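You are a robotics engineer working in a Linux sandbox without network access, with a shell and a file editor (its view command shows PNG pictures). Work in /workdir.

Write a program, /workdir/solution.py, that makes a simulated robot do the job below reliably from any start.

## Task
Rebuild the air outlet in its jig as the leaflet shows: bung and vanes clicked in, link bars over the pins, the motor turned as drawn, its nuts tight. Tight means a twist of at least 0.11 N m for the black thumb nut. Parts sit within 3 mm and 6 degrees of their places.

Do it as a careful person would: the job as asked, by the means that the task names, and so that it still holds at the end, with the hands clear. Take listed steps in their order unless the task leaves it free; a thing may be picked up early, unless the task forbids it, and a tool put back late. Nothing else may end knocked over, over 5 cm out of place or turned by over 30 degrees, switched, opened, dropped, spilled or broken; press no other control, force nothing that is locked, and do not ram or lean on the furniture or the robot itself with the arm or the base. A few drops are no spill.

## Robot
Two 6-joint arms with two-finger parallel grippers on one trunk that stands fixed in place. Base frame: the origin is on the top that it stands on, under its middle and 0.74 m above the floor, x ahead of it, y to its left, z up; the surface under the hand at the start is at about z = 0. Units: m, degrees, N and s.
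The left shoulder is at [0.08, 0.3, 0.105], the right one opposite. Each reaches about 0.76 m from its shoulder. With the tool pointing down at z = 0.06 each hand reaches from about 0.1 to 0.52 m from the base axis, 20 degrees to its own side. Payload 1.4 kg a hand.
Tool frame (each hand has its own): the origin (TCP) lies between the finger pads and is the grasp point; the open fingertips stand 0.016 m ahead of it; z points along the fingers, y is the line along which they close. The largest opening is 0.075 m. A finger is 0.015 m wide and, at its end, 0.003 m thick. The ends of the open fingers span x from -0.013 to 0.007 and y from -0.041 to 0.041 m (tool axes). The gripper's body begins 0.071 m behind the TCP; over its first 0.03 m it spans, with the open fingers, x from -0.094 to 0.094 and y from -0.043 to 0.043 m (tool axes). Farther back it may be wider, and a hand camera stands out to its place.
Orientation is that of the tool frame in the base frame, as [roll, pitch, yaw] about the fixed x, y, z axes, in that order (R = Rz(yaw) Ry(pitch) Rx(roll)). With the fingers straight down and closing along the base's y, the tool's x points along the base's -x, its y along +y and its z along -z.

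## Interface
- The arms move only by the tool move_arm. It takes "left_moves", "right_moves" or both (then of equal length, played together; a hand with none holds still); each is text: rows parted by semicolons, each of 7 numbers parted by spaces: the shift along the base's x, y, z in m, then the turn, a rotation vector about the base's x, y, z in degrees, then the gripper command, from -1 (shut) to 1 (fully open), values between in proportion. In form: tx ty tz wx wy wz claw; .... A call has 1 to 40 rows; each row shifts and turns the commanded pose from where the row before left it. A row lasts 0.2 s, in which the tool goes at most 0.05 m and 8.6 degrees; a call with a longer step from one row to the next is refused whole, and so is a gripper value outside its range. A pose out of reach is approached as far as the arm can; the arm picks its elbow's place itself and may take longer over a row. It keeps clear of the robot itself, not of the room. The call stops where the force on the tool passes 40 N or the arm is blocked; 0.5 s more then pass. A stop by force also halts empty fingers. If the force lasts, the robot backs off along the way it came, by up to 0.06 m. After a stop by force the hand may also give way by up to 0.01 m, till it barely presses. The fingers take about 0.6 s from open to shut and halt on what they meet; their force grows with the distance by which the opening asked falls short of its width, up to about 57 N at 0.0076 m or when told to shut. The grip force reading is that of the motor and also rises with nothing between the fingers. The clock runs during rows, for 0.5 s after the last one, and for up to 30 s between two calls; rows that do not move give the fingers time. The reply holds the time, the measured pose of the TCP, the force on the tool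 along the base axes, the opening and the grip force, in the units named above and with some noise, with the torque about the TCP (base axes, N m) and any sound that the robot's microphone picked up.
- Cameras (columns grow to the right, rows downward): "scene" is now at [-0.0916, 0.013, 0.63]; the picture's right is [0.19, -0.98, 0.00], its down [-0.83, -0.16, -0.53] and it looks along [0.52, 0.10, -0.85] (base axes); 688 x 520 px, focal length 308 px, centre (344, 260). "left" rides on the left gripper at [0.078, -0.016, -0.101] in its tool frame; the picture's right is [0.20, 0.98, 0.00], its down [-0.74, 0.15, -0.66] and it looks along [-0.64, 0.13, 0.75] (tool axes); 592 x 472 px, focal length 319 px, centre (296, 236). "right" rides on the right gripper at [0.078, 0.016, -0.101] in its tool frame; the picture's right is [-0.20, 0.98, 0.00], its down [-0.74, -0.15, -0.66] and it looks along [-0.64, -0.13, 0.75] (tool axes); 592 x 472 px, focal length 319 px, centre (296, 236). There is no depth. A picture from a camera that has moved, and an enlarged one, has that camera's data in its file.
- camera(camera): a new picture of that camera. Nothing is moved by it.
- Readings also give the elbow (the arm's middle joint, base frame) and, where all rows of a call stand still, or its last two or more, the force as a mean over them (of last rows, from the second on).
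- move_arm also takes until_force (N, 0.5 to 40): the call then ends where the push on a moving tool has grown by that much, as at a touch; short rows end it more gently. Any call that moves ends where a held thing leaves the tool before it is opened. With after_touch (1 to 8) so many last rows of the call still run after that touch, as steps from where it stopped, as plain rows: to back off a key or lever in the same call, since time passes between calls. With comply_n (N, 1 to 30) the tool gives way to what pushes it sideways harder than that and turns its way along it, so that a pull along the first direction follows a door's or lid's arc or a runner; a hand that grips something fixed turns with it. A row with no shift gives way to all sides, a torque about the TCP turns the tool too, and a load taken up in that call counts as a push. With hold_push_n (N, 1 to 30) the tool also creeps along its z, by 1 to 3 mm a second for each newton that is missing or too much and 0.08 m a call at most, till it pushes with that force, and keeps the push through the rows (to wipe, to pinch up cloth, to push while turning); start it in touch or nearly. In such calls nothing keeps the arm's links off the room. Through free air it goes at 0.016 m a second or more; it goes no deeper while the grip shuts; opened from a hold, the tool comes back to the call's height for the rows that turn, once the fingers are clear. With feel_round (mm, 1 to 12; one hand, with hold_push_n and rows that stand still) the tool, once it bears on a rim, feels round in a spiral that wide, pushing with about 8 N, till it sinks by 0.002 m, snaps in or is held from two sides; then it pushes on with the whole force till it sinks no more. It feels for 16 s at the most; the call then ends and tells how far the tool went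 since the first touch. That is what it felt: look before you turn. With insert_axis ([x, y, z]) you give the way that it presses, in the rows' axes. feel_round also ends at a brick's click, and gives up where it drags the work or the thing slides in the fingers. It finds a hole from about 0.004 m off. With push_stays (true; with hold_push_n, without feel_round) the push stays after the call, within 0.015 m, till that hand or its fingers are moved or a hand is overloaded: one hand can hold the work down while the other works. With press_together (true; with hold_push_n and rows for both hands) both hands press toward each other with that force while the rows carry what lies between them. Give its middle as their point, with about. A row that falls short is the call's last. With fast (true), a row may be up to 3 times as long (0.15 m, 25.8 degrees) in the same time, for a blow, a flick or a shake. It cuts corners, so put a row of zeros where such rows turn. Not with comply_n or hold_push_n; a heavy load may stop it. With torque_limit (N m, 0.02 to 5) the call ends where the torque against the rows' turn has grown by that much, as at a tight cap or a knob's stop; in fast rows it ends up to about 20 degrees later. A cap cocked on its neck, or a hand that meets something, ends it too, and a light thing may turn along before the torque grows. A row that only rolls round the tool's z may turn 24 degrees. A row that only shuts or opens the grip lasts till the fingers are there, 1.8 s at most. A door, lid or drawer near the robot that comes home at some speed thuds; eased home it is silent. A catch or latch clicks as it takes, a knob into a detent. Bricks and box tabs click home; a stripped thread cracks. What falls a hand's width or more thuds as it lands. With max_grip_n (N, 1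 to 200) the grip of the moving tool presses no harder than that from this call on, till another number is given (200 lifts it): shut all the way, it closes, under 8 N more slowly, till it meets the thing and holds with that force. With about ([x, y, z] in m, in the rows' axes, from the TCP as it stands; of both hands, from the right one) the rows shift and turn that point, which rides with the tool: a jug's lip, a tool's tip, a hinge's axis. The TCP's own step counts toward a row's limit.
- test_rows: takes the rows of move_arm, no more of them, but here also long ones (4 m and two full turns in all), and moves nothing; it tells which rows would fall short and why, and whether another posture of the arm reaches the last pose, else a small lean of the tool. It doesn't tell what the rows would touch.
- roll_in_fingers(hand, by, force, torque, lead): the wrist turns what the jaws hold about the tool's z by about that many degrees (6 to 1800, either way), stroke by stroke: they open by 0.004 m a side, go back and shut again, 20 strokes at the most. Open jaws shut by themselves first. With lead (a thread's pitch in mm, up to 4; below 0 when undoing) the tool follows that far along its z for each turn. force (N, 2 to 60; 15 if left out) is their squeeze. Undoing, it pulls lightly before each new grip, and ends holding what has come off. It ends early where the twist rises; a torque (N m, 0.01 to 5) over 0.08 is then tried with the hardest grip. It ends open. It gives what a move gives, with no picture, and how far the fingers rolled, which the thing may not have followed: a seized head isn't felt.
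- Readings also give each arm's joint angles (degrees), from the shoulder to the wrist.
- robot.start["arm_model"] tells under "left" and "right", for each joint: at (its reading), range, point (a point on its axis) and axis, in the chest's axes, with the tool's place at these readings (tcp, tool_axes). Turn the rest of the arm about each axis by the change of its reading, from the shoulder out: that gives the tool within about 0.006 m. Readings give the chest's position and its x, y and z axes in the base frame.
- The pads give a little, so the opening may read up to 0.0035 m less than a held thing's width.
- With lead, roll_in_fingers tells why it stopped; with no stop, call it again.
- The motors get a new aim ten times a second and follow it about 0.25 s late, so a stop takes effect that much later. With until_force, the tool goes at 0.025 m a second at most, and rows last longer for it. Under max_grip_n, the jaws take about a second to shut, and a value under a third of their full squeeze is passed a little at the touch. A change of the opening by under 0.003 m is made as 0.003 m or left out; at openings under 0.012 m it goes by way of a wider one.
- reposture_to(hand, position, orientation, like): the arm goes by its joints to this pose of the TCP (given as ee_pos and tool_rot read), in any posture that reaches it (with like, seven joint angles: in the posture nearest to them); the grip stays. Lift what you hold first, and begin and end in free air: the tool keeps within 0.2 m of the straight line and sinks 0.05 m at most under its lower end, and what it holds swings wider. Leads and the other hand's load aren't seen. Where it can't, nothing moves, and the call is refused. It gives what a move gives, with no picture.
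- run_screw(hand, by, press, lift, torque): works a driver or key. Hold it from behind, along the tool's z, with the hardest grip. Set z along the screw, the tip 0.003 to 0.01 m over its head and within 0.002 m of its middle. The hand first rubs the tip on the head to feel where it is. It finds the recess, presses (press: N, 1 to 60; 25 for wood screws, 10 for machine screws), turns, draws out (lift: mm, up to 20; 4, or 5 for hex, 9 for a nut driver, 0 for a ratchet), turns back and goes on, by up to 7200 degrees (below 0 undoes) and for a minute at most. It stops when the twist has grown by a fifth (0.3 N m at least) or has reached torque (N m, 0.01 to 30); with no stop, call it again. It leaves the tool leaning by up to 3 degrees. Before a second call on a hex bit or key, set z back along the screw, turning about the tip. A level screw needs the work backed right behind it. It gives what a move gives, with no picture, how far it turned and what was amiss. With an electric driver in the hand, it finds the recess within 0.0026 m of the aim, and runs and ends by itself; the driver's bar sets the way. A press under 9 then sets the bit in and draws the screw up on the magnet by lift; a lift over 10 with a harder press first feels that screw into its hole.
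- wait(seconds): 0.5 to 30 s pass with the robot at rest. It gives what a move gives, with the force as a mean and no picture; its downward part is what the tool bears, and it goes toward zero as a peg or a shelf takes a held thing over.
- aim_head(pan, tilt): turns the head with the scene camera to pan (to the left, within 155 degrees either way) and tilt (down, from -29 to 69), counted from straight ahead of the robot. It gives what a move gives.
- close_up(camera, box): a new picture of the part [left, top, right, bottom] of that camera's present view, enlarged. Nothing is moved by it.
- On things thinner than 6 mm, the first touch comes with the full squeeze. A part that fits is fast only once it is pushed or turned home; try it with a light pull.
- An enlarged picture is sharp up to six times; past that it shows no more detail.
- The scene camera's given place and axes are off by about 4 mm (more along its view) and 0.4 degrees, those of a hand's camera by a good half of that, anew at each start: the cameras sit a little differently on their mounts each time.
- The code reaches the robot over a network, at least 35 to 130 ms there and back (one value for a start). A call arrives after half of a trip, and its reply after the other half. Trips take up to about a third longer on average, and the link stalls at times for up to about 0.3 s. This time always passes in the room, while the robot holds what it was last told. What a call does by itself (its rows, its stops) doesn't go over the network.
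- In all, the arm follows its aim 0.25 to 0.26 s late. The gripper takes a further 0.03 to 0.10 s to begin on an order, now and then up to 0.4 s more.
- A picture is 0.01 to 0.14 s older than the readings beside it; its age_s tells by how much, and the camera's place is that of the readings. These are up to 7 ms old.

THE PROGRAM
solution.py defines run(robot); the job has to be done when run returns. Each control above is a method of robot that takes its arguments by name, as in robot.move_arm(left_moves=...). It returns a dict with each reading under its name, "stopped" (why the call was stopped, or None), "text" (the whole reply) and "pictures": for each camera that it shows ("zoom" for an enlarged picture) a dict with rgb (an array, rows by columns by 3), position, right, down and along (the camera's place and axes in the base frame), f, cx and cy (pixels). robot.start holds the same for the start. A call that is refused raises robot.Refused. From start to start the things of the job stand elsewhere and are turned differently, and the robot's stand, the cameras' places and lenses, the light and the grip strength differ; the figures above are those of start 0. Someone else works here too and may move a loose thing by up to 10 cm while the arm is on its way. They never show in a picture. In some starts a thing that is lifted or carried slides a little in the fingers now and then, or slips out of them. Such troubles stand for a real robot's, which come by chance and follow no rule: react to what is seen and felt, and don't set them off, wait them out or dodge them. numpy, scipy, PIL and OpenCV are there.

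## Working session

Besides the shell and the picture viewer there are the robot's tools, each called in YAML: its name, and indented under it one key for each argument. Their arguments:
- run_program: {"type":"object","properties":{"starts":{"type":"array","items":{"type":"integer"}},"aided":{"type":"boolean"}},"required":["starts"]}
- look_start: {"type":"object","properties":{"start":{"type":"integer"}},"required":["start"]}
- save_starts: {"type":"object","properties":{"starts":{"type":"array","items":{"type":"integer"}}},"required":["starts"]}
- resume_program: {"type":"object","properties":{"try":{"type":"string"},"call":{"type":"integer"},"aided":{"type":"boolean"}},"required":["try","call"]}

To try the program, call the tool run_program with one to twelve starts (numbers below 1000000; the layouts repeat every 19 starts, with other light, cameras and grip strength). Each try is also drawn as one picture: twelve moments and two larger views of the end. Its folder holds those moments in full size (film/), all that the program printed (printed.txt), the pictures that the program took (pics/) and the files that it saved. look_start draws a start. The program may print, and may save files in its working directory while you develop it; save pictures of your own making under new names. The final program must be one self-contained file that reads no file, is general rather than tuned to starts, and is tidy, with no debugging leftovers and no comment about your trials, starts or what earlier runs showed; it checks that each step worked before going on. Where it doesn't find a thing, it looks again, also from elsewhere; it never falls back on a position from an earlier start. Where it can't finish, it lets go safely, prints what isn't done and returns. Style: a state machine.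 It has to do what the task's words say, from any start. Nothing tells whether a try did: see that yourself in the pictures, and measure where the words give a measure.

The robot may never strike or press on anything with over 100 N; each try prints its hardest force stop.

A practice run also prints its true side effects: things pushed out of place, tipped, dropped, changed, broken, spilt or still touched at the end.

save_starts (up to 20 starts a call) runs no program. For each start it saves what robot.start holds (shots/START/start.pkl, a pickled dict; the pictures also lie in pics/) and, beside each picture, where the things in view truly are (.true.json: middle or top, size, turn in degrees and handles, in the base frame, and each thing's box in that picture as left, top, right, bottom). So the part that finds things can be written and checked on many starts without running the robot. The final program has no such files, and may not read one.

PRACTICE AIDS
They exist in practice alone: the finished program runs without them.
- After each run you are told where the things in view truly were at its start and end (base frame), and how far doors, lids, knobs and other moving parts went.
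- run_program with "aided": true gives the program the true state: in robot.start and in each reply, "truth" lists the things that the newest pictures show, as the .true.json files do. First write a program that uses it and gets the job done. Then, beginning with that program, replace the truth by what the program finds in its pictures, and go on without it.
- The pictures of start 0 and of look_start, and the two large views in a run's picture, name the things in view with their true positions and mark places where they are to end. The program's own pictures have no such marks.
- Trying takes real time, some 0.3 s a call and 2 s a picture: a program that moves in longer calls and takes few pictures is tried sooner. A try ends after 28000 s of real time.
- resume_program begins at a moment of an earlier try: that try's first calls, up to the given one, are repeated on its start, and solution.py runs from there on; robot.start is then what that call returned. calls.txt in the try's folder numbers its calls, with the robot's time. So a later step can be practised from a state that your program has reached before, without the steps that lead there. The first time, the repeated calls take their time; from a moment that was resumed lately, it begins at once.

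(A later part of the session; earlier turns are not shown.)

```bash
cd /workdir; cat src/e_arm.py; cat exp/drop.py exp/dbg.py
```

```text
# ----------------------------------------------------------------------------- arms

class Setback(Exception):
    """Something did not go as it should."""


class Stopped(Setback):
    """The robot ended a move early."""


class Chain:
    """Kinematics of one arm.  The methods take any number of postures at once."""

    USED = [0, 1, 3, 4, 5, 6]
    JOINTS = np.array([(0, 0, 0), (20, 0, 105), (20, 0, 369), (-40, 0, 614), (-40, 0, 688), (-40, 0, 688)]) * MM
    WRIST = np.array([-44, 0, -166.3]) * MM

    def __init__(self, start, side, foot=np.eye(4), tip=np.eye(4)):
        model = start["arm_model"][side]
        self.sign = 1 if side == "left" else -1
        self.range = np.radians(model["range"])[self.USED]
        self.foot = shift(*np.round(model["point"][0][:2], 3)) @ foot
        self.points = apply(self.foot, self.JOINTS)
        self.axes = np.array([-self.sign * EZ, EY, EY, EY, -self.sign * EX, EY]) @ self.foot[:3, :3].T
        self.upright = self.foot @ pose(self.JOINTS[5], rot(self.sign * EX * 90 * DEG)) @ pose(-self.WRIST) @ tip
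        self.twists = np.zeros((6, 4, 4))
        self.twists[:, :3, :3] = np.cross(np.eye(3), self.axes[:, None])
        self.twists[:, :3, 3] = np.cross(self.points, self.axes)

    def links(self, q):
        """How each link has moved from the upright posture."""
        angle = np.asarray(q)[..., None, None]
        t = np.eye(4) + np.sin(angle) * self.twists + (1 - np.cos(angle)) * (self.twists @ self.twists)
        for k in range(1, 6):
            t[..., k, :, :] = t[..., k - 1, :, :] @ t[..., k, :, :]
        return t

    def tool(self, q):
        return self.links(q)[..., 5, :, :] @ self.upright

    def joints(self, links):
        return np.einsum("...kij,kj->...ki", links[..., :3, :3], self.points) + links[..., :3, 3]

    def jacobian(self, q):
        links = self.links(q)
        tool = links[..., 5, :, :] @ self.upright
        axes = np.einsum("...kij,kj->...ki", links[..., :3, :3], self.axes)
        swing = np.cross(axes, tool[..., None, :3, 3] - self.joints(links))
        return tool, np.concatenate([swing, axes], -1).swapaxes(-1, -2)

    def balls(self, q, gap, load=np.zeros((0, 4))):
        """Middles and radii of the balls that cover the arm, its gripper and a load (balls in tool axes)."""
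        links = self.links(q)
        frames = [links[..., k, :, :] @ self.foot for k in range(5)] + [links[..., 5, :, :] @ self.upright]
        groups = [np.multiply(g, (MM, MM * self.sign, MM, MM)) for g in LINK_BALLS + [GRIPPER_BALLS]]
        groups += [FINGER_BALLS, load]
        middles = [g[:, :3] @ t[..., :3, :3].swapaxes(-1, -2) + t[..., None, :3, 3]
                   for g, t in zip(groups, frames + frames[-1:] * 2)]
        middles[6] += np.multiply.outer(gap, np.sign(FINGER_BALLS[:, 1:2]) / 2) * frames[5][..., None, :3, 1]
        return np.concatenate(middles, -2), np.concatenate(groups)[:, 3]

    def solve(self, goals):
        """Joint angles for tool poses, elbow up, and how far they keep from their limits."""
        moved = inv(self.foot) @ goals @ inv(self.upright) @ self.foot
        x, y, z = np.moveaxis(moved[..., :3, :3] @ self.JOINTS[5] + moved[..., :3, 3], -1, 0)
        bearing = np.arctan2(y, x)
        c, s = np.cos(bearing)[..., None], np.sin(bearing)[..., None]
        first, second, third = np.moveaxis(moved[..., :3, :3], -2, 0) * -self.sign
        first, second = c * first + s * second, c * second - s * first
        pitch = np.arctan2(first[..., 1], third[..., 1])
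        sway = np.arccos(np.clip(-self.sign * second[..., 1], -1, 1))
        roll = np.arctan2(second[..., 0], -second[..., 2])
        shoulder, elbow, knuckle, wrist = self.JOINTS[1:5] @ (1, 0, 1j)
        upper, fore = elbow - shoulder, knuckle - elbow
        reach = np.hypot(x, y) + 1j * z - (wrist - knuckle) * np.exp(-1j * pitch) - shoulder
        cosine = (abs(reach) ** 2 - abs(upper) ** 2 - abs(fore) ** 2) / abs(2 * upper * fore)
        bend = np.angle(fore / upper) + np.arccos(np.clip(cosine, -1, 1))
        lean = np.angle((upper + fore * np.exp(-1j * bend)) / reach)
        q = np.stack([-self.sign * bearing, lean, bend, wrap(pitch - lean - bend), sway, roll], -1)
        room = np.minimum(q - self.range[:, 0], self.range[:, 1] - q).min(-1)
        return q, np.minimum(room, 2 * (0.96 - cosine))


class Calibration:
    """How an arm differs from its readings, learnt from its camera's views of the frame.

    The unknowns, six each: the place of its foot, that of its tip, the joints' offsets,
    their sag, which grows with the tool's lever, and a rest that fades as the arm moves on.
    """

    PLAY = np.array([0.19, 0.07, 0.07, 0.07, 0.16, 0.08]) * DEG
    REST = 0.16 * DEG
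    NOISE = spread(0.05, 0.05, 0.05, 0.02, 0.02, 0.02)

    def __init__(self, start, side):
        self.start, self.side = start, side
        self.chain = Chain(start, side)
        self.foot = self.chain.foot
        self.x = np.zeros(30)
        self.doubt = block_diag(spread(11, 11, 7, 0.7, 0.7, 0.9), spread(0.5, 0.5, 0.5, 0.2, 0.2, 0.2),
                                *(np.eye(6) * v ** 2 for v in (2 * DEG, 1.5 * DEG, self.REST)))
        self.slack = np.zeros(6)

    def error(self, q, slack):
        offsets, sag, rest = self.x[12:].reshape(3, 6)
        return offsets + sag * self.chain.jacobian(q)[1][..., 2, :] + rest - self.PLAY * slack

    def moved(self, by):
        self.slack = np.clip(self.slack + by / self.PLAY, -1, 1)
        kept = np.exp(-np.abs(by).max() / (30 * DEG))
        self.x[24:] *= kept
        self.doubt[24:] *= kept
        self.doubt[:, 24:] *= kept
        self.doubt[24:, 24:] += np.eye(6) * (1 - kept ** 2) * self.REST ** 2

    def expect(self, q, mount, thing):
        """A thing's pose in the camera's axes, and how it changes with the unknowns."""
        def motion(origin):
            return adjoint(inv(thing) @ origin)

        tool, jacobian = self.chain.jacobian(q + self.error(q, self.slack))
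        joints = motion(pose(tool[:3, 3])) @ jacobian
        return inv(tool @ mount) @ thing, -np.hstack([motion(self.foot), motion(tool), joints,
                                                      joints * jacobian[2], joints])

    def observe(self, q, mount, frame, fit):
        noise, before = fit.covariance + self.NOISE, self.x
        for _ in range(3):
            seen, slope = self.expect(q, mount, frame)
            gain = self.doubt @ slope.T @ np.linalg.inv(slope @ self.doubt @ slope.T + noise)
            self.x = before + gain @ (as_six(inv(seen) @ fit.pose) + slope @ (self.x - before))
            self.chain = Chain(self.start, self.side, offset(self.x[:6]), offset(self.x[6:12]))
        self.chain.range += np.clip(self.x[12:18, None], (0, -np.inf), (np.inf, 0))
        self.doubt = self.doubt - gain @ slope @ self.doubt
        self.doubt = (self.doubt + self.doubt.T) / 2


class Arm:
    """One arm: what it reads, what it was last told, and how its joints trail that.

    A joint comes to rest a dead band short of its aim, so each aim is set that much
    ahead of the angle wanted.  The band and a bias are learnt from every free move.
    Tool poses given to or by an arm are true ones, as far as the calibration knows.
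    """

    BAND = np.array([0.5, 1.1, 1.0, 1.5, 1.15, 0.95]) * DEG
    STIFFNESS = np.array([80, 80, 80, 10, 10, 10])

    def __init__(self, robot, side):
        self.robot, self.side = robot, side
        self.motors, self.calibration = Chain(robot.start, side), Calibration(robot.start, side)
        self.q, self.claw = np.radians(robot.start[side + "_joint angles"])[Chain.USED], 1.0
        self.lag = np.c_[np.zeros(6), self.BAND]
        self.lag_doubt = np.eye(2) * (self.BAND[:, None, None] * 0.4) ** 2
        self.hold, self.clicked, self.trail, self.mishaps = None, False, [], []
        self.take(robot.start)
        self.aim = self.motors.tool(self.q)

    def take(self, reply):
        """Takes the readings; the finer ones of the tool's place sharpen the angles."""
        q = np.radians(reply[self.side + "_joint angles"])[Chain.USED]
        tool, jacobian = self.motors.jacobian(q)
        swing, miss = jacobian[:3], reply[self.side + "_ee_pos"] - tool[:3, 3]
        self.set_angles(q + swing.T @ np.linalg.solve(swing @ swing.T + 0.02 * np.eye(3), miss))
        self.gap = reply[self.side + "_finger_gap"]
        self.torque = np.array(reply[self.side + "_wrist_torque"])
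        self.clicked |= any(word in str(reply.get("heard")) for word in ("snap", "click"))
        self.reply = reply

    def set_angles(self, q):
        self.calibration.moved(q - self.q)
        self.q = q

    @property
    def chain(self):
        return self.calibration.chain

    def true_angles(self):
        return self.q + self.calibration.error(self.q, self.calibration.slack)

    def tool(self):
        return self.chain.tool(self.true_angles())

    def balls(self):
        return self.chain.balls(self.true_angles(), self.gap)

    def postures(self, tools):
        path, room = self.chain.solve(np.array(tools))
        if room.min() < 0:
            raise Setback("the %s arm does not reach there" % self.side)
        return path

    def steer(self, goal, step=6 * MM, **options):
        """Moves the tool along a straight line."""
        first = self.tool()
        move, twist = goal[:3, 3] - first[:3, 3], rotvec(goal @ inv(first))
        n = int(max(np.linalg.norm(move) / step, np.linalg.norm(twist) * 0.2 / step)) + 1
        self.follow(self.postures([pose(first[:3, 3] + s * move, rot(s * twist) @ first[:3, :3])
                                   for s in np.arange(1, n + 1) / n]), **options)

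    def approach(self, goal, run_up, distance, angle, tries=3):
        """Steers to a pose.  Joints stick in small moves, so a miss is mended with a new run-up."""
        for k in range(tries):
            if close_to(self.tool(), goal, distance, angle):
                break
            if np.linalg.norm(goal[:3, 3] - self.tool()[:3, 3]) < 0.6 * np.linalg.norm(run_up) or k:
                self.steer(pose(-run_up) @ goal)
            self.steer(goal)

    def travel(self, way):
        """Goes from posture to posture, slowing down at each."""
        path = []
        for a, b in zip(way, way[1:]):
            tips = self.chain.tool(np.linspace(a, b, 6))[:, :3, 3]
            length = np.linalg.norm(np.diff(tips, axis=0), axis=1).sum()
            s = np.linspace(0, 1, int(max(length / 0.022, np.abs(b - a).max() / (5 * DEG))) + 3)[1:, None]
            path += list(a + (b - a) * (s - 0.11 * np.sin(2 * np.pi * s)))
        self.follow(np.array(path), rest=3)

    def send(self, aims, **options):
        """Moves the aim through some poses, in rows that are rounded as the robot rounds them."""
        rows = []
        for aim in aims:
            move, twist = aim[:3, 3] - self.aim[:3, 3], rotvec(aim @ inv(self.aim)) / DEG
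            n = int(max(np.linalg.norm(move) / 0.048, np.linalg.norm(twist) / 8.3)) + 1
            row = np.r_[(move / n).round(4), (twist / n).round(2), self.claw]
            rows += [" ".join("%.4f" % v for v in row)] * n
            self.aim = pose(self.aim[:3, 3] + n * row[:3], rot(n * row[3:6] * DEG) @ self.aim[:3, :3])
        for k in range(0, len(rows), 40):
            self.take(self.robot.move_arm(**{self.side + "_moves": ";".join(rows[k:k + 40])}, **options))
            trouble = self.reply["stopped"] or ("out of reach" in self.reply["text"] and "a pose is out of reach")
            if trouble:
                self.reset_aim()
                raise Stopped(trouble)

    def reset_aim(self):
        """Sets the aim to where the tool is; after a stop of either arm it is no longer known."""
        self.aim = self.motors.tool(self.q)
        with suppress(self.robot.Refused):
            self.take(self.robot.reposture_to(
                hand=self.side, position=self.aim[:3, 3].tolist(), like=self.reply[self.side + "_joint angles"],
                orientation=Rotation.from_matrix(self.aim[:3, :3]).as_euler("xyz", degrees=True).tolist()))
        self.lag[:, 0] = 0

    def give(self, q, force, point):
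        """How far the aims have to lead the joints for a force (N) at a point."""
        tool, jacobian = self.chain.jacobian(q)
        return jacobian.T @ np.r_[force, np.cross(point - tool[:3, 3], force)] / self.STIFFNESS

    def follow(self, path, rest=2, free=True, give=0, **options):
        """Goes through true postures, with all joints starting and arriving together."""
        begin = self.true_angles()
        steps = np.diff(np.vstack([begin, path]), axis=0)
        ways = np.clip(steps * min(len(steps), 4) / (0.12 * DEG), -1, 1) ** 3
        slack = self.calibration.slack + (ways - self.calibration.slack) * np.abs(ways)
        angles = path - self.calibration.error(self.q + path - begin, slack)
        leads = self.lag[:, 0] + self.lag[:, 1] * ways + give
        aims = np.vstack([self.q + leads[0], angles + leads] + [angles[-1] + leads[-1]] * rest)
        aims = np.clip(aims, *(self.motors.range + (0.01, -0.01)).T)
        before = self.q
        self.send(self.motors.tool(aims), **options)
        if free and np.abs(angles[-1] - self.q).max() > 4 * DEG:
            self.mishaps.append(path[-1])
            self.reset_aim()
        elif free:
            last_leg = np.abs(np.sum(steps * (np.cumprod((steps * steps[-1] > 0)[::-1], 0)[::-1]), 0))
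            self.learn(aims[-1], ways[-1], np.minimum(last_leg, np.abs(self.q - before) + last_leg / 2),
                       np.abs(steps).sum(0))

    def press(self, goal, force, point=None):
        """Leans on something: aims as far past a tool pose as gives a force (N) at a point."""
        wanted = self.postures(goal)
        give = self.give(wanted, force, goal[:3, 3] if point is None else point)
        ways = np.linalg.lstsq(self.chain.jacobian(wanted)[1], np.r_[unit(force), 0, 0, 0], rcond=0.01)[0] * 2 * MM
        lead = self.lag[:, 0] + self.lag[:, 1] * np.clip(ways / (0.12 * DEG), -1, 1) ** 3
        aim = self.motors.tool(self.q + wanted - self.true_angles() + give + lead)
        self.send([self.aim @ offset(as_six(inv(self.aim) @ aim) * s) for s in (1 / 3, 2 / 3, 1, 1)])

    def learn(self, aim, ways, last_leg, travel):
        for j in range(6):
            doubt, h = self.lag_doubt[j], np.array([1.0, ways[j]])
            doubt += np.diag([0.02, 0.015]) * self.BAND[j] ** 2 * min(travel[j] / (5 * DEG) + 0.15, 1.5)
            if abs(ways[j]) == 1 and last_leg[j] > 0.15 * DEG:
                noise = (0.1 * self.BAND[j]) ** 2 * (1 + (0.5 * DEG / last_leg[j]) ** 2)
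                miss = aim[j] - self.q[j] - h @ self.lag[j]
                gain = doubt @ h / max(h @ doubt @ h + noise, (miss / 3) ** 2)
                self.lag[j] += gain * miss
                doubt -= np.outer(gain, h @ doubt)
        self.lag[:, 1] = np.clip(self.lag[:, 1], 0.3 * self.BAND, 2.2 * self.BAND)

    def grip(self, gap, **options):
        """Sets the fingers.  If something keeps them from opening, they are not left to bear on it."""
        self.claw = float(np.clip(2 * gap / OPEN - 1, -1, 1))
        self.send([self.aim] * 2, **options)
        if 5 * MM < self.gap < min(gap, OPEN) - 3.5 * MM:
            self.grip(self.gap - 2.5 * MM)


class Eye:
    """A camera.  On a hand, its true place follows from the calibration and from its fingers."""

    def __init__(self, robot, name, arm=None):
        self.robot, self.name, self.arm = robot, name, arm
        self.whole = Picture(robot.start["pictures"][name])
        self.cast = self.whole.cast()
        if arm:
            self.mount = self.told_mount = inv(arm.motors.tool(arm.q)) @ self.whole.pose
            self.whole.mask(fingers(0.04).at(inv(self.mount)), 5 * MM)

    def pose(self):
        return self.arm.tool() @ self.mount if self.arm else self.whole.pose

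    def look(self, points=None, most=4.0):
        """A new picture, enlarged so far that it just holds the points (base axes)."""
        size = self.whole.size
        if points is not None:
            pixels = np.clip(self.whole.project(apply(inv(self.pose()), points)), 0, size)
            low, high = pixels.min(0), pixels.max(0)
            half = size / 2 * max(np.max((high - low) / size), 1 / most)
            middle = np.clip((low + high) / 2, half, size - half)
        if points is None or half[0] > 0.45 * size[0]:
            picture = Picture(self.robot.camera(camera=self.name)["pictures"][self.name])
        else:
            frame = [int(v) for v in np.r_[middle - half, middle + half]]
            picture = Picture(self.robot.close_up(camera=self.name, box=frame)["pictures"]["zoom"])
        picture.tints -= np.float32(self.cast)
        if self.arm:
            self.arm.set_angles(self.arm.motors.solve(picture.pose @ inv(self.told_mount))[0])
            picture.pose = self.pose()
            picture.hide(fingers(self.arm.gap).at(inv(self.mount)))
        return picture

    def find_mount(self):
        """Finds where the camera sits from its view of the open fingers."""
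        shape, told = fingers(self.arm.gap), inv(self.told_mount)
        picture = self.look(apply(self.arm.tool(), np.array([(0, -52, 22), (0, 52, 22), (0, 0, -20)]) * MM))
        picture.cover = Shape()
        doubt = spread(2.5, 2.5, 2.5, 0.25, 0.25, 0.25)
        fits = [fit_shape(shape, picture, told @ shift(*start), doubt, None, (20, 12, 8, 4, 3), told)
                for start in 3 * MM * np.vstack([(0, 0, 0), np.eye(3), -np.eye(3)])]
        fit = max(fits, key=lambda f: f.support)
        if fit.support > 0.6:
            self.mount = inv(fit.pose)
        return fit.support > 0.6

    def find_frame(self, picture, model, frame, obstacles):
        """Fits the frame in a picture just taken and, if it fits, learns from that."""
        calibration = self.arm.calibration
        guess, slope = calibration.expect(self.arm.q, self.mount, frame)
        fit = fit_frame(model, picture, guess, slope @ calibration.doubt @ slope.T + calibration.NOISE, obstacles)
        if fit.merit < 0.6 or fit.count < 80:
            return False
        calibration.observe(self.arm.q, self.mount, frame, fit)
        picture.pose = self.pose()
        return True

# ---- lets vanes fall on purpose, to practise the recovery
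LIMIT[0]=1500; SKIP[0]=False; Job.MOST_SETBACKS=5
DROP={}; RNG=[None]
_send=Arm.send
def send(s,aims,**k):
    j=JOB[0]
    if j and s.hold and j.step.kind is VANES and STATE[0]=='insert' and j.step.name not in DROP:
        if RNG[0] is None: RNG[0]=np.random.default_rng(int(abs(np.sum(j.scene.whole.pose))*1e6))
        DROP[j.step.name]=RNG[0].random()<(.3,.4,.5,.7,.7,.7,.7,.7)[int(j.step.name[-1])-1]
        if DROP[j.step.name]:
            n=int(RNG[0].uniform(.25,1)*len(aims)); _send(s,aims[:n],**k); s.claw=-.68; _send(s,list(aims[n:n+3])+[aims[min(n+2,len(aims)-1)]]); s.claw=-1.; _send(s,[s.aim]*3)
            s.reset_aim(); L('DROPPED',(inv(j.world.frame)@s.hold.placed())[:3,3]*1000); raise Stopped('dropped on purpose')
    return _send(s,aims,**k)
Arm.send=send
_ch=Job.choose
def choose(s):
    for st in s.steps:
        if st.kind is not VANES: st.done=True
    return _ch(s)
Job.choose=choose
# ---- development hooks (never part of the final program)
import pickle,time,sys
np.set_printoptions(precision=1,suppress=True,linewidth=200)
LOGF=open('log.txt','w'); T0=time.time(); DUMP=[]; NOTE=[0]; JOB=[None]; SAVE=[True]
def L(*a):
    j=JOB[0]; print('%4d'%CALLS[0],*a,file=LOGF,flush=True)
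def six(T): return as_six(T)*np.r_[[1000]*3,[1/DEG]*3]
def note(tag,pic,*items):
    im=np.ascontiguousarray((255*(pic.rgb[:,:,::-1]/255.)**.6).astype(np.uint8))
    for sh,T in items:
        o=Outline(sh,T,pic,step=4,most=3000)
        for p,b in zip(np.round(o.pixels).astype(int),o.border): im[p[1],p[0]]=(0,0,255) if b else (0,255,255)
    NOTE[0]+=1; cv2.putText(im,'%d c%d %s'%(NOTE[0],CALLS[0],tag),(4,14),0,.5,(0,255,255),1); cv2.imwrite('n%03d.jpg'%NOTE[0],im,[1,88]); return 'n%03d'%NOTE[0]
CALLS=[0]; LIMIT=[2700]; SKIP=[True]; SNAP=[None]
class Cut(Exception): pass
class Counted:
    def __init__(s,r): s.r=r; s.start=r.start; s.Refused=r.Refused
    def __getattr__(s,n):
        def f(**k):
            if time.time()-T0>LIMIT[0] or CALLS[0]>1800: raise Cut()
            r=getattr(s.r,n)(**k); CALLS[0]+=1
            if r.get('heard') or r.get('stopped'): L('   !!',r.get('heard'),r.get('stopped'))
            return r
        return f
_look=Eye.look
def look(s,*a,**k):
    p=_look(s,*a,**k); p.call=CALLS[0]; p.eye=s; return p
Eye.look=look
_locate=locate
def locate(model,picture,guess,doubt,obstacles=None,tries=1000):
    f=_locate(model,picture,guess,doubt,obstacles,tries); who=sys._getframe(1).f_code.co_name
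    LAST.append((model,picture,guess,f)); return f
LAST=[]; STATE=[None]
_fit=Scout.fit
def fit(s,picture,thing,guesses,doubts,expected):
    LAST.clear(); r=_fit(s,picture,thing,guesses,doubts,expected); m,p,g,f=max(LAST,key=lambda x:x[3].merit); T=p.pose@f.pose
    L('   fit',thing.kind.name,'OK' if r is not None else 'NO','sup %.2f n%d col %.2f sh %.2f'%(f.support,f.count,f.colour,f.share),'at',apply(T,thing.kind.middle)*1000,'yaw %.0f up %.2f'%(yaw_of(T)/DEG,T[2,2]),'moved',six(inv(g)@f.pose),note(thing.kind.name,p,(m.shape,f.pose)))
    DUMP.append(dict(what='fit',call=p.call,eye=p.eye.name,cast=p.eye.cast,pose=p.pose,kind=thing.kind.name,T=T,sup=f.support,n=f.count,col=f.colour,share=f.share,strayed=thing.strayed,state=STATE[0],holders=[v.holder for v in s.world.things if v.board is thing],obst=[(t.kind.name,t.pose) for t in s.world.known() if t is not thing and t.board is not thing],gap=p.eye.arm and p.eye.arm.gap,mount=p.eye.arm and p.eye.mount,ok=r is not None,doubts=doubts,guesses=guesses)); return r
Scout.fit=fit
_fitf=fit_frame; LASTF=[None]
def fit_frame(*a):
    LASTF[0]=_fitf(*a); return LASTF[0]
_ff=Eye.find_frame
def ff(s,picture,model,frame,obstacles=None):
    t=s.arm.tool(); ok=_ff(s,picture,model,frame,obstacles); f=LASTF[0]; u=s.arm.tool()
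    L('   frame',ok,'%.2f n%d m%.2f'%(f.support,f.count,f.merit),'tcp moved',(u[:3,3]-t[:3,3])*1000,rotvec(u@inv(t))/DEG,note('frame',picture,(model.shape,f.pose)) if not ok or f.support<.85 else ''); return ok
Eye.find_frame=ff
_nt=World.note_table
def nt(s,p):
    _nt(s,p); DUMP.append(dict(what='survey',call=p.call,eye=p.eye.name,cast=p.eye.cast,pose=p.pose,covered=np.packbits(p.covered))); L('  survey',p.eye.name,p.pose[:3,3]*1000,'walls',np.array(s.walls())*1000,'lost',[t.kind.name for t in s.lost()])
World.note_table=nt
_lal=Job.look_at_load
def lal(s,*d):
    h=s.hold; H=h.pose; LAST.clear(); r=_lal(s,*d); fs=[x for x in LAST if x[0] is h.thing.kind.model]; p=fs[0][1]
    L('   held',' '.join('%.2f/%.2f'%(x[3].support,x[3].colour) for x in fs),'shift',(h.placed()[:3,3]-(h.arm.tool()@H)[:3,3])*1000,rotvec(inv(H)@h.pose)/DEG,note('held',p,(fs[0][0].shape,inv(s.eye.mount)@h.pose)))
    DUMP.append(dict(what='held',call=p.call,eye=p.eye.name,cast=p.eye.cast,pose=p.pose,kind=h.thing.kind.name,H0=H,H=h.pose,mount=s.eye.mount,gap=h.arm.gap,pads=h.grasp.pads,grasp=h.grasp.pose)); return r
Job.look_at_load=lal
def where(j):
    a=j.arm; r=a.reply; o='F%s gap %.1f'%(np.array(r[a.side+'_ft_force']),a.gap*1000)
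    if j.hold and j.move: d=j.hold.placed()@inv(j.move.put); o='off %s %s '%((j.hold.placed()[:3,3]-j.move.put[:3,3])*1000,rotvec(d)/DEG)+o
    return o
for _n in ('steer','press'):
    def _w(f,n):
        def g(s,goal,*a,**k):
            f(s,goal,*a,**k); t=s.tool(); L('     ',n,('%.0f'%np.linalg.norm(a[0])) if n=='press' else (t[:3,3]-goal[:3,3])*1000,where(JOB[0]))
        return g
    setattr(Arm,_n,_w(getattr(Arm,_n),_n))
_follow=Arm.follow
def follow(s,path,rest=2,free=True,**k):
    q0=s.q.copy(); b=s.true_angles(); lag=s.lag.copy(); a0=s.motors.solve(s.aim)[0]
    _follow(s,path,rest,free,**k); DUMP.append(dict(what='follow',call=CALLS[0],side=s.side,q0=q0,begin=b,path=np.array(path),lag=lag,a0=a0,aim=s.motors.solve(s.aim)[0],q=s.q.copy(),true=s.true_angles(),free=free,state=STATE[0],F=s.reply[s.side+'_ft_force']))
Arm.follow=follow
_swing=Job.swing
def swing(s,a,b,*r,**k):
    try: _swing(s,a,b,*r,**k)
    finally:
        t=s.arm.tool(); L('      swing %.0f>%.0f'%(a,b),'at %.0f'%(wrap(yaw_of(t)-yaw_of(s.nut_tools(0)))/DEG),'M',s.arm.torque*100,'off',(t-s.nut_tools(0))[:3,3]*1000,where(s))
Job.swing=swing
import io,zlib,base64,copy
class Pk(pickle.Pickler):
    def persistent_id(s,o):
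        if isinstance(o,Counted): return ('robot',)
        if isinstance(o,Kind): return ('kind',o.name)
        if isinstance(o,Picture): return ('pic',o.f,o.centre,o.size,o.pose,o.covered)
        if isinstance(o,dict) and 'arm_model' in o: return ('start',o['arm_model'])
        if isinstance(o,dict) and 'pictures' in o: return ('reply',{k:v for k,v in o.items() if k!='pictures'})
        if isinstance(o,type) and globals().get(o.__name__) is o: return ('class',o.__name__)
def snapshot(j):
    b=io.BytesIO(); Pk(b,2).dump(j); open('snap%04d.z'%CALLS[0],'wb').write(zlib.compress(b.getvalue()))
def restore(data,robot):
    class Un(pickle.Unpickler):
        def persistent_load(s,p):
            if p[0]=='robot': return robot
            if p[0]=='kind': return next(k for k in KINDS if k.name==p[1])
            if p[0]=='class': return globals()[p[1]]
            if p[0]=='start': return dict(arm_model=p[1])
            if p[0]=='reply': return p[1]
            o=Picture.__new__(Picture); o.f,o.centre,o.size,o.pose,o.covered=p[1:]; return o
    return Un(io.BytesIO(zlib.decompress(base64.b64decode(data)))).load()
_finish=Job.finish
def finish(s):
    if SKIP[0] and not s.step.done and s.world.frame is not None:
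        print('SKIPPED',s.step.name); L('SKIPPED',s.step.name); s.let_go(); s.step.done=True; s.step.effort=s.step.setbacks=0; return State.CHOOSE
    return _finish(s)
Job.finish=finish
for _s in State:
    if _s is State.DONE: continue
    def _w(f,n):
        def g(s):
            JOB[0]=s; STATE[0]=n; L(s.step.name,n,'t%.0f real%.0f'%(s.arm.reply['time_s'],time.time()-T0),s.arm.side,where(s))
            if n=='choose':
                try: snapshot(s)
                except Exception as e: L('no snapshot',repr(e))
            try: r=f(s)
            except Exception as e: L('  SETBACK',repr(e)); raise
            if n=='plan' and r in (State.PICK,State.INSERT,State.SET_DOWN,State.HAND_OVER):
                m=s.move; L('  move',m.arm.side,'final' if m.final else 'meet' if m.taker else 'relay','w%.0f'%(m.grasp.width*1000),'cost %.1f'%m.cost,'to',m.put[:3,3]*1000,'lean %.0f>%.0f'%tuple(np.arccos(np.clip(-(T@m.grasp.pose)[2,2],-1,1))/DEG for T in (s.step.thing.pose,m.put)))
            if n=='survey':
                for t in s.world.things:
                    if not t.board: L('WORLD',t.kind.name,None if t.pose is None else (t.middle*1000,round(yaw_of(t.pose)/DEG)))
                l=s.world.known(LEAFLETS)
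                if l: cv2.imwrite('leaf.png',s.scene.look(apply(l[0].pose@LEAN,np.array([(0,210,0),(130,210,0),(0,0,0),(130,0,0)])*MM),6).rgb[:,:,::-1])
            return r
        return g
    setattr(Job,_s.name.lower(),_w(getattr(Job,_s.name.lower()),_s.name.lower()))
def run(robot):
    r=Counted(robot)
    try:
        if SNAP[0]:
            CALLS[0]=SNAP[0][0]; j=restore(SNAP[0][1],r); j.survey=lambda: State.CHOOSE
        else: j=Job(r)
        j.run()
    except Cut: print('CUT OFF in',j.step.name)
    finally: pickle.dump(DUMP,open('dump.pkl','wb'))
    print('calls',CALLS[0],'real %.0f'%(time.time()-T0))
```

```bash
cd /workdir; cat src/d_fit.py; cat tmp/refr.py tmp/fv3.py
```

```text
# ------------------------------------------------------------------ pictures, fitting

# The ranges of lightness, blueness and greenness (logarithms) that make up each colour.
TABLE_TINT = (0.0, 0.42, 0.03)
COLOURS = {
    "table": ((-1.2, 0.25, -0.1), (0.7, 0.75, 0.15)),
    "white": ((0.1, -0.3, -0.1), (3.0, 0.22, 0.12)),
    "metal": ((-1.3, -0.35, -0.1), (3.0, 0.3, 0.12)),
    "hollow": ((-5.0, -0.4, -0.2), (0.05, 0.6, 0.2)),
    "black": ((-5.0, -0.45, -0.2), (-0.7, 0.6, 0.2)),
    "grey": ((-1.2, -0.2, -0.08), (0.0, 0.2, 0.08)),
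    "wood": ((-2.2, -1.2, -0.07), (0.9, -0.35, 0.25)),
    "brass": ((-2.0, -3.0, 0.22), (1.2, -0.6, 1.5)),
    "red": ((-2.5, -3.0, -2.0), (1.0, -0.5, -0.22)),
    "teal": ((-1.6, 0.45, 0.25), (1.0, 2.0, 1.0)),
    "blue": ((-1.6, 0.75, -0.15), (0.8, 2.0, 0.2))}
UNSEEN = 0.35


class Picture:
    """A camera's picture.  Points are given in the camera's axes: right, down, along."""

    def __init__(self, data):
        self.rgb = np.asarray(data["rgb"])
        self.f = float(data["f"])
        self.centre = np.array([data["cx"], data["cy"]], float) - 0.5
        self.size = np.array(self.rgb.shape[1::-1])
        self.pose = pose(data["position"], square(np.transpose([data[k] for k in ("right", "down", "along")])))
        self.smooth = cv2.GaussianBlur(self.rgb.astype(np.float32), (0, 0), 0.7)
        r, g, b = np.log(self.smooth + 4).transpose(2, 0, 1)
        self.tints = np.stack([(r + g + b) / 3, b - r, g - (r + b) / 2], 2)
        self.cover = Shape()
        self.covered, self.blind = np.zeros((2,) + self.rgb.shape[:2], np.uint8)
        self.maps = {}

    def cast(self):
        """How the table's tint in this picture differs from its usual one."""
        light, blue, green = tints = self.tints[::3, ::3].reshape(-1, 3).T
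        table = (blue > 0.25) & (blue < 0.8) & (abs(green) < 0.15) & (light > 3.7)
        return np.median(tints[:, table], 1) - TABLE_TINT if table.sum() > 200 else np.array([4.4, 0, 0])

    def mask(self, shape, grow=0):
        """Leaves the colours of a known shape out of account."""
        for triangle in shape.triangles[(shape.triangles[..., 2] > 0.01).all(1)]:
            corners = np.clip(self.project(triangle), -9e3, 9e3).astype(np.int32)
            cv2.fillConvexPoly(self.covered, corners, 1)
            if grow:
                cv2.polylines(self.covered, [corners], True, 1, 1 + int(2 * grow * self.f / triangle[:, 2].max()))
        self.maps = {key: image for key, image in self.maps.items() if key == "edges"}

    def hide(self, shape):
        """Notes something that stands in the view."""
        self.cover += shape.mute()
        self.mask(shape)

    def hide_balls(self, middles, radii):
        """Notes balls (base axes) that stand in front of all else."""
        for middle, r in zip(apply(inv(self.pose), middles), radii):
            if middle[2] > 1.3 * r:
                way = unit(middle)
                across = unit(np.cross(way, EY + 0.01))
                ring = middle + circle(r, n=12) @ np.array([across, np.cross(way, across)])
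                cv2.fillConvexPoly(self.blind, np.clip(self.project(ring), -9e3, 9e3).astype(np.int32), 1)
        self.covered |= self.blind

    def colour(self, name, blur=0):
        """How well each pixel has a colour, from 0 to 1."""
        if (name, blur) not in self.maps:
            if blur:
                image = cv2.GaussianBlur(self.colour(name), (0, 0), blur)
            elif "|" in name:
                image = np.max([self.colour(part) for part in name.split("|")], 0)
            else:
                low, high = np.array(COLOURS[name], np.float32)
                inside = np.minimum(self.tints - low, high - self.tints) / np.float32((0.25, 0.12, 0.08))
                image = np.where(self.covered, np.float32(UNSEEN), np.clip(inside + 0.5, 0, 1).prod(2))
            self.maps[name, blur] = image
        return self.maps[name, blur]

    def edges(self):
        """For eight directions across an edge, each pixel's distance from the nearest such edge."""
        if "edges" not in self.maps:
            light = self.smooth.mean(2, keepdims=True)
            image = cv2.GaussianBlur(light + 1.7 * (self.smooth - light), (0, 0), 0.8)
            gx, gy = (cv2.Sobel(image, -1, *way) / (6.4 + 0.16 * light) for way in ((1, 0), (0, 1)))
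            xx, xy, yy = ((a * b).mean(2) for a, b in ((gx, gx), (gx, gy), (gy, gy)))
            angle = np.arctan2(2 * xy, xx - yy) / 2
            size = np.sqrt(np.hypot(2 * xy, xx - yy))
            size = 100 * np.minimum(size / max(0.35, 2.2 * np.median(size[::4, ::4])), 300)
            found = cv2.Canny((size * np.cos(angle)).astype(np.int16), (size * np.sin(angle)).astype(np.int16),
                              100, 200, L2gradient=True) > 0
            apart = [np.abs((angle * 8 / np.pi - k + 4) % 8 - 4) for k in range(8)]
            self.maps["edges"] = np.array([cv2.distanceTransform(np.uint8(~found | (a > 1.1)), cv2.DIST_L2, 3)
                                           for a in apart])
        return self.maps["edges"]

    def project(self, points):
        return self.centre + self.f * points[..., :2] / np.maximum(points[..., 2:], 1e-3)

    def ray(self, pixels):
        xy = (np.asarray(pixels, float) - self.centre) / self.f
        return np.concatenate([xy, np.ones_like(xy[..., :1])], -1)

    def shows(self, pixels, margin=0):
        return np.all((pixels >= margin) & (pixels <= self.size - 1 - margin), -1)

    def sees(self, points, obstacles):
        """Which points are in the picture with nothing in front of them."""
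        pixels = self.project(points)
        u, v = np.clip(pixels, 0, self.size - 1).astype(int).T
        return (self.shows(pixels) & (self.blind[v, u] == 0)
                & ~hidden(points, (self.cover + (obstacles or Shape())).triangles))

    def sample(self, pixels, image=None):
        grid = np.ascontiguousarray(pixels, np.float32).reshape(len(pixels), -1, 2)
        out = cv2.remap(self.smooth if image is None else image, grid, None, cv2.INTER_LINEAR,
                        borderMode=cv2.BORDER_REPLICATE)
        return out.reshape(pixels.shape[:-1] + (-1,))


def hidden(points, triangles, slack=0.35 * MM):
    """Which points lie behind one of the triangles, all in camera axes."""
    a, b, c = triangles.transpose(1, 0, 2)
    normal = np.cross(b - a, c - a)
    depth = np.sum(normal * a, 1)
    front = depth < 0
    a, b, c, normal, depth = a[front], b[front], c[front], normal[front], depth[front]
    inside = points @ normal.T - depth < -slack * np.linalg.norm(normal, axis=1)
    for p, q in ((a, b), (b, c), (c, a)):
        inside &= points @ np.cross(p, q).T <= 0
    return inside.any(1)


class Outline:
    """Points along those edges of a shape that a picture should show."""

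    def __init__(self, shape, placed, picture, obstacles=None, step=6.0, most=450):
        seen = shape.at(placed)
        facing = np.einsum("nkj,nj->nk", seen.normals, -unit(seen.ends.mean(1))) > 0
        sharp = np.sum(seen.normals[:, 0] * seen.normals[:, 1], 1) < 0.8
        rim = shape.shade > 0
        use = (facing[:, 0] != facing[:, 1]) | (facing.all(1) & sharp)
        edge = np.flatnonzero(np.where(rim, facing[:, 0], use))
        fine = 1.5 * np.median(np.abs(seen.ends[..., 2])) / picture.f
        length = np.linalg.norm(np.diff(seen.ends[edge], axis=1)[:, 0], axis=1)
        count = np.clip(length / fine, 1, 400).astype(int)
        share = np.concatenate([(np.arange(n) + 0.5) / n for n in count] + [[]])
        piece = np.repeat(1.0 / count, count)
        edge = np.repeat(edge, count)
        along = seen.ends[edge, 1] - seen.ends[edge, 0]
        points = seen.ends[edge, 0] + share[:, None] * along
        pixels = picture.project(points)
        run = picture.project(points + along * piece[:, None]) - pixels
        length = np.linalg.norm(run, axis=1) * (picture.shows(pixels, 4) & (points[:, 2] > 0.02))
        step = max(step, length.sum() / (1.6 * most))
        keep = np.flatnonzero(np.diff(np.floor(np.cumsum(length) / step), prepend=0))
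        keep = keep[picture.sees(points[keep], seen + (obstacles or Shape()))]
        self.edge, self.share, self.step = edge[keep], share[keep], step
        self.pixels = pixels[keep]
        self.points = apply(inv(placed), points[keep])
        self.across = unit(run[keep])[:, ::-1] * (1, -1)
        outward = seen.normals[self.edge].sum(1)
        outward = picture.project(points[keep] + 1e-4 * outward) - self.pixels
        is_rim = rim[self.edge]
        side = np.where(is_rim, 1.0, np.sign(np.sum(outward * self.across, 1)) + 1e-9)
        self.across *= np.sign(side)[:, None]
        self.border = is_rim | (facing[self.edge, 0] != facing[self.edge, 1])
        self.dark = shape.shade[self.edge] == 2

    def search(self, picture, reach, choices=4):
        """Finds the steps in colour across the outline: their offsets and strengths."""
        s = np.arange(-reach - 2, reach + 3.0)
        along = self.across[:, ::-1] * (1, -1)
        line = self.pixels[:, None] + s[:, None] * self.across[:, None]
        colour = np.mean([picture.sample(line + k * along[:, None]) for k in (-2, -1, 0, 1, 2)], 0)
        slope = (colour[:, 2:] - colour[:, :-2]) / 2
        brighter = slope.mean(2)
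        size = np.sqrt(brighter ** 2 + 3 * slope.var(2))
        a, b, c = size[:, :-2], size[:, 1:-1], size[:, 2:]
        peak = (b >= a) & (b > c)
        where = s[2:-2] + 0.5 * (a - c) / np.where(peak, a - 2 * b + c, -1)
        contrast = b / (0.8 + 0.02 * colour[:, 2:-2].mean(2))
        strength = peak * contrast ** 2 / (contrast ** 2 + 4) * (contrast > 0.7)
        wrong = self.dark[:, None] & (brighter[:, 1:-1] > 0.5 * b)
        strength = strength * np.where(wrong, 0.1, 1.0) * (1 + 0.1 * np.log1p(contrast))
        best = np.argsort(-strength, 1)[:, :choices]
        return np.take_along_axis(where, best, 1), np.take_along_axis(strength, best, 1)


class Fit:
    """Where a shape is in camera axes, how sure that is, and how much of it was seen."""

    def __init__(self, placed, covariance, support, count):
        self.pose, self.covariance, self.support, self.count = placed, covariance, support, count


def fit_shape(shape, picture, placed, doubt, obstacles, reach, prior):
    """Moves a shape from a first pose till its edges lie on the picture's, sought so many pixels off.

    doubt is the covariance, along and about the shape's own axes, of its distance from the prior pose.
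    """
    stiff = np.linalg.inv(doubt)
    for span in reach:
        outline = Outline(shape, placed, picture, obstacles)
        if len(outline.edge) < 6:
            return Fit(placed, doubt, 0.0, 0)
        seen, across = apply(placed, outline.points), outline.across
        pull = np.c_[across, -np.sum(across * seen[:, :2], 1) / seen[:, 2]] * picture.f / seen[:, 2:] @ placed[:3, :3]
        rows = np.c_[pull, np.cross(outline.points, pull)]
        offsets, strengths = outline.search(picture, span)
        away, move = as_six(inv(prior) @ placed), np.zeros(6)
        for width in np.geomspace(0.6 * span, max(0.7, 0.15 * span), 10):
            miss = offsets - (rows @ move)[:, None]
            weight = strengths * np.exp(-0.5 * (miss / width) ** 2)
            weight /= weight.sum(1, keepdims=True) + 0.25
            total = weight.sum(1) / (2 + width ** 2)
            info = rows.T @ (rows * total[:, None]) + stiff
            aim = (weight * offsets).sum(1) / (2 + width ** 2)
            move = np.linalg.solve(info, rows.T @ aim - stiff @ away)
        placed = placed @ offset(move)
        met = ((np.abs(offsets - (rows @ move)[:, None]) < 1.3) & (strengths > 0.25)).any(1)
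    return Fit(placed, np.linalg.inv(info), met[outline.border].sum() / max(outline.border.sum(), 1), met.sum())


def colour_scores(model, picture, poses, blur=0):
    """How well a model's colours match the picture at each of many poses."""
    total = 0
    for name, weight, (points, normals) in model.patches:
        seen = points @ poses[:, :3, :3].swapaxes(1, 2) + poses[:, None, :3, 3]
        facing = np.clip(-3 * np.sum(normals @ poses[:, :3, :3].swapaxes(1, 2) * unit(seen), 2), 0, 1)
        pixels = picture.project(seen)
        match = np.where(picture.shows(pixels), picture.sample(pixels, picture.colour(name, blur))[..., 0], UNSEEN)
        total = total + weight * (np.sum(match * facing, 1) + UNSEEN / 4) / (facing.sum(1) + 1 / 4)
    return total / sum(patch[1] for patch in model.patches)


def edge_scores(outline, picture, poses, blur):
    """How near an outline lies to the picture's edges at each of many poses."""
    pixels = picture.project(outline.points @ poses[:, :3, :3].swapaxes(1, 2) + poses[:, None, :3, 3])
    u, v = np.clip(pixels + 0.5, 0, picture.size - 1).astype(int).transpose(2, 0, 1)
    way = np.round(np.arctan2(*outline.across.T[::-1]) * 8 / np.pi).astype(int) % 8
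    near = 1 / (1 + np.square(picture.edges()[way, v, u] / blur))
    return np.where(picture.shows(pixels), near, UNSEEN).sum(1) / (len(way) + 1)


def search(model, picture, guess, doubt, obstacles=None, tries=1000, wanted=4):
    """Random search round a guess for a few different poses whose edges and colours match."""
    root = np.linalg.cholesky(doubt)
    outline = Outline(model.shape, guess, picture, obstacles, 3, 110)
    if len(outline.points) < 6:
        return guess[None]

    def moved(draws):
        moves = draws @ root.T
        poses = np.tile(np.eye(4), (len(draws), 1, 1))
        poses[:, :3, 3], poses[:, :3, :3] = moves[:, :3], Rotation.from_rotvec(moves[:, 3:]).as_matrix()
        return guess @ poses

    slides = np.array([picture.project(apply(t, outline.points)) - outline.pixels for t in moved(0.01 * np.eye(6))])
    slides = 100 * slides.reshape(6, -1) / np.sqrt(len(outline.points))
    strengths, ways = np.linalg.eigh(slides @ slides.T)
    strengths = np.sqrt(np.abs(strengths)) + 1e-6
    parents, width = np.zeros((1, 6)), 1.3 * strengths.max()
    while True:
        draws = RANDOM.standard_normal((tries, 6)) * np.minimum(width / strengths, 1.3 if len(parents) == 1 else 0.5)
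        draws = parents[np.arange(tries) % len(parents)] + draws @ ways.T
        draws[:len(parents)] = parents
        poses = moved(draws)
        scores = (edge_scores(outline, picture, poses, 1 + 0.2 * width) - 0.004 * np.sum(draws ** 2, 1)
                  + 0.5 * colour_scores(model, picture, poses, 2 ** round(np.log2(0.5 + 0.2 * width)) // 1))
        order, best = np.argsort(-scores), []
        while len(order) and len(best) < (wanted if width < 1.5 else 14):
            best.append(order[0])
            order = order[np.linalg.norm((draws[order] - draws[order[0]]) @ slides, axis=1) > 2 + 0.5 * width]
        if width < 1.5:
            return poses[best][scores[best] > scores.max() - 0.15]
        parents, width = draws[best], 0.45 * width


def locate(model, picture, guess, doubt, obstacles=None, tries=1000):
    """The best fit of a model near a guess."""
    fits = [fit_shape(model.shape, picture, start, doubt, obstacles, (5, 3), guess)
            for start in search(model, picture, guess, doubt, obstacles, tries)]
    for fit in fits:
        fit.colour = colour_scores(model, picture, fit.pose[None])[0]
        away = as_six(inv(guess) @ fit.pose)
        fit.merit = fit.support + 0.5 * fit.colour - 0.003 * away @ np.linalg.solve(doubt, away)
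    return max(fits, key=lambda fit: fit.merit)


def fit_frame(model, picture, guess, doubt, obstacles):
    """The best fit of the frame.  It has many edges alike, so a fit far from the guess counts less."""
    def fitted(start, reach):
        fit = fit_shape(model.shape, picture, start, 4 * doubt + spread(2, 2, 2, 1, 1, 1), obstacles, reach, guess)
        away = as_six(inv(guess) @ fit.pose)
        fit.merit = fit.support - min(0.003 * away @ np.linalg.solve(doubt + fit.covariance, away), 0.25)
        return fit

    fits = [fitted(guess, (10, 6, 4, 3))]
    if fits[0].merit < 0.82 or np.trace(doubt[:3, :3]) > (5 * MM) ** 2:
        fits += [fitted(locate(model, picture, guess, wider, obstacles, 2500).pose, (4, 3))
                 for wider in (doubt + spread(2, 2, 2, 0.7, 0.7, 0.7), 2 * doubt)]
    return max(fits, key=lambda fit: fit.merit)


def scan(model, picture, rest, allowed, tries=3000, wanted=4):
    """Poses (base axes) at which a model's colours match, anywhere in a picture.

    rest is the model's pose but for its place on the table and its turn about the vertical.
    """
    name, _, (anchors, _) = model.patches[0]
    anchors = apply(rest, anchors)
    size = np.ptp(apply(rest, model.shape.ends.reshape(-1, 3))[:, :2], axis=0).max()
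    origin, to_camera = picture.pose[:3, 3], inv(picture.pose)

    def hits(pixels, z):
        rays = picture.ray(pixels) @ picture.pose[:3, :3].T
        return origin + rays * ((z - origin[2]) / np.minimum(rays[:, 2], -1e-3))[:, None]

    key = picture.colour(name)[::2, ::2] * (picture.covered[::2, ::2] == 0)
    v, u = np.nonzero(key > 0.4)
    points = hits(2 * np.c_[u, v], anchors[:, 2].mean())
    keep = allowed(points)
    if keep.sum() < 4:
        return []
    u, v, depth = u[keep], v[keep], apply(to_camera, points[keep])[:, 2]
    scale = picture.f / np.median(depth)
    crowd = cv2.blur(key, (int(size * scale * 1.2) + 1,) * 2)
    weight = (1.001 - crowd[v, u]) ** 4 * cv2.blur(key, (3, 3))[v, u] ** 2 * depth ** 2
    k = RANDOM.choice(len(u), tries, p=weight / weight.sum())
    yaw, anchor = RANDOM.uniform(-np.pi, np.pi, tries), RANDOM.choice(anchors, tries)
    place = (hits(2 * np.c_[u[k], v[k]], anchor[:, 2]) @ (1, 1j, 0)) - anchor @ (1, 1j, 0) * np.exp(1j * yaw)
    for width in size * np.array([0.12, 0.05, 0.02, 0.01]):
        poses = flat_pose(place.real, place.imag, 0, yaw) @ rest
        scores = colour_scores(model, picture, to_camera @ poses, 2 ** round(np.log2(0.5 + 0.15 * width * scale)) // 1)
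        order, best = np.argsort(-scores * allowed(poses[:, :3, 3])), []
        while len(order) and len(best) < 6 * wanted:
            best.append(order[0])
            order = order[(abs(place[order] - place[order[0]]) > 0.35 * size)
                          | (abs(wrap(yaw[order] - yaw[order[0]])) > 50 * DEG)]
        noise = RANDOM.standard_normal((3, tries // 3)) * width * (np.arange(tries // 3) >= len(best))
        place, yaw = (np.resize(x[best], tries // 3) for x in (place, yaw))
        place, yaw = place + noise[0] + 1j * noise[1], yaw + 3 * noise[2] / size
    return [(scores[k], poses[k]) for k in best]
"""replays the frame fits of runs from the snapshots with the current src; usage: refr.py out RUN..."""
import sys,re,io,zlib,base64; sys.path.insert(0,'/workdir')
from dev import *
import dev
G=vars(dev)
def restore(path):
    class Un(pickle.Unpickler):
        def find_class(s,m,n): return G[n] if n in G and isinstance(G[n],type) and not m.startswith(('numpy','scipy','builtins')) else super().find_class(m,n)
        def persistent_load(s,p):
            if p[0]=='robot': return None
            if p[0]=='kind': return next(k for k in KINDS if k.name==p[1])
            if p[0]=='class': return G[p[1]]
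            if p[0]=='start': return dict(arm_model=p[1])
            if p[0]=='reply': return p[1]
            o=Picture.__new__(Picture); o.f,o.centre,o.size,o.pose,o.covered=p[1:]; return o
    return Un(io.BytesIO(zlib.decompress(open(path,'rb').read()))).load()
def cases(run,want=lambda *a:True):
    D=dump(run); held={d['call']:d for d in D if d['what']=='held'}; fol=[d for d in D if d['what']=='follow']
    job=None; lines=open('runs/%s/log.txt'%run).read().split('\n'); done=0
    for i,l in enumerate(lines):
        m=re.match(r'\s*(\d+) (\S.*?) (\w+) t\d+ real\d+ (\w+)',l)
        if m:
            call,name,state,side=int(m.group(1)),m.group(2),m.group(3),m.group(4)
            if state=='choose' and os.path.exists('runs/%s/snap%04d.z'%(run,call)): job=restore('runs/%s/snap%04d.z'%(run,call)); done=call
        m=re.search(r'gap ([\d.]+)',l)
        if m: gap=float(m.group(1))*MM
        m=re.match(r'\s*(\d+)\s+frame (True|False) ([\d.]+) n(\d+)',l)
        if not m or job is None or state in('find',): continue
        c=int(m.group(1)); pic(run,c) ; f=dev._PM[run][c]; p=load(f)
        arm=min(job.arms,key=lambda a:a.side!=side); eye=job.eyes[arm]
        if state in('insert','reach_nut','set_down'):
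            last=[d for d in fol if d['call']<=c][-1]; arm=next(a for a in job.arms if a.side==last['side']); eye=job.eyes[arm]
        for d in fol:
            if done<d['call']<=c: next(a for a in job.arms if a.side==d['side']).set_angles(d['q'])
        done=c
        if state=='reach_nut': gap=0.042
        p.tints-=np.float32(eye.cast); arm.set_angles(arm.motors.solve(p.pose@inv(eye.told_mount))[0]); p.pose=eye.pose(); arm.gap=gap
        p.hide(fingers(gap).at(inv(eye.mount)))
        step=next(s for s in job.steps if s.name==name); thing=step.thing
        if thing is None:
            taken=[o.thing for o in job.steps]
            thing=step.thing=max((t for t in job.world.things if t.kind is step.kind and t not in taken),key=lambda t:-1 if t.pose is None else t.pose[1,3])
        without=[]
        if state in('insert','set_down'):
            without=[thing]
            if c in held: p.cover+=thing.kind.model.shape.mute().at(inv(eye.mount)@held[c]['H0'])
        else: thing.pose=job.world.frame@step.seat; thing.board=None
        yield run,c,name,state,l,job,eye,p,without
MOT=os.environ.get('MOT')=='1'
if __name__=='__main__':
    out=[]
    for run in sys.argv[2:]:
        for run,c,name,state,l,job,eye,p,without in cases(run):
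            w=job.world
            for t in w.known(MOTORS): t.fast=name.startswith('nut') and MOT
            arm=eye.arm; cal=arm.calibration
            obst=w.shapes([w.things[0],*w.clicked_in(),*without],w.frame[:3,3],0.3).at(inv(p.pose)); model=w.model(w.things[0])
            guess,slope=cal.expect(arm.q,eye.mount,w.frame); doubt=slope@cal.doubt@slope.T; wide=4*doubt+spread(2,2,2,1,1,1)
            def chi(f):
                a=as_six(inv(guess)@f.pose); return a@np.linalg.solve(doubt+f.covariance+spread(.05,.05,.05,.02,.02,.02),a)
            fits=[fit_shape(model.shape,[p],guess,wide,obst,(10,6,4,3))]
            if fits[0].support-.003*chi(fits[0])<0.8:
                for dd in (doubt+spread(2,2,2,.7,.7,.7),2*doubt):
                    o=locate(model,p,guess,dd,obst,2500); fits.append(fit_shape(model.shape,[p],o.pose,wide,obst,(4,3),guess))
            best=max(fits,key=lambda f:f.support-.002*chi(f)); t=arm.tool()
            ok=best.support-.002*chi(best)>=.6 and best.count>=80
            obs=dict(side=arm.side,q=arm.q.copy(),slack=cal.slack.copy(),mount=eye.mount,frame=w.frame,pose=best.pose,cov=best.covariance,model=cal.start['arm_model'])
            if ok: cal.observe(arm.q,eye.mount,w.frame,best)
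            out.append(dict(obs=obs,run=run,call=c,name=name,state=state,line=l,fits=[(f.support,f.count,chi(f)) for f in fits],best=(best.support,best.count,chi(best)),moved=(arm.tool()-t)[:3,3]*1000,ok=ok))
        print(run,len(out),flush=True)
    pickle.dump(out,open(sys.argv[1],'wb'))
import sys; sys.path.insert(0,'tmp'); sys.path.insert(0,'.')
from refr import *
import time
run='033_start63'; job=restore('runs/%s/snap0181.z'%run); w=job.world; th=job.step.thing
for a in job.arms: a.hold=None; a.mishaps=[]
th.strayed=True
def show(tag):
    t0=time.time()
    for c in (1,.4,-.2,-1):
        m=plan_move(w,[job.space(a,[th],caution=c) for a in job.arms],th,job.seat)
        if m: break
    if not m: print(tag,'none %.1fs'%(time.time()-t0)); return
    T=th.pose@m.grasp.pose; P=m.put@m.grasp.pose
    print(tag,'c',c,m.arm.side,'w%d'%(m.grasp.width*1000),'lean %.0f>%.0f'%tuple(np.degrees(np.arccos(-X[2,2])) for X in (T,P)),'final' if m.final else 'meet' if m.taker else 'relay','cost %.1f'%m.cost,m.put[:3,3]*1000,'%.1fs'%(time.time()-t0),
      'taker lean %.0f'%np.degrees(np.arccos(-(m.put@m.taker[1].pose)[2,2])) if m.taker else '')
for r in VANES.rests:
    if r[2,1]<0: r63=r
th.pose=flat_pose(.3125,.0234,.021,140*DEG)@r63; show('63')
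R=np.random.default_rng(1)
for k in range(10):
    th.pose=flat_pose(R.uniform(.12,.22),R.uniform(-.3,.3),0,R.uniform(0,6.3))@VANES.rests[k%2]; show('table')
for k in range(14):
    while True:
        th.pose=w.frame@flat_pose(R.uniform(-.012,.004),R.uniform(-.09,.02),.021,R.uniform(0,6.3))@VANES.rests[k%2]
        if w.shapes([th]).distance(apply(th.pose,VANES.dots)).min()>-.001: break
    show('deck %d %d'%((inv(w.frame)@th.pose)[1,3]*1000,yaw_of(th.pose)/DEG))
```

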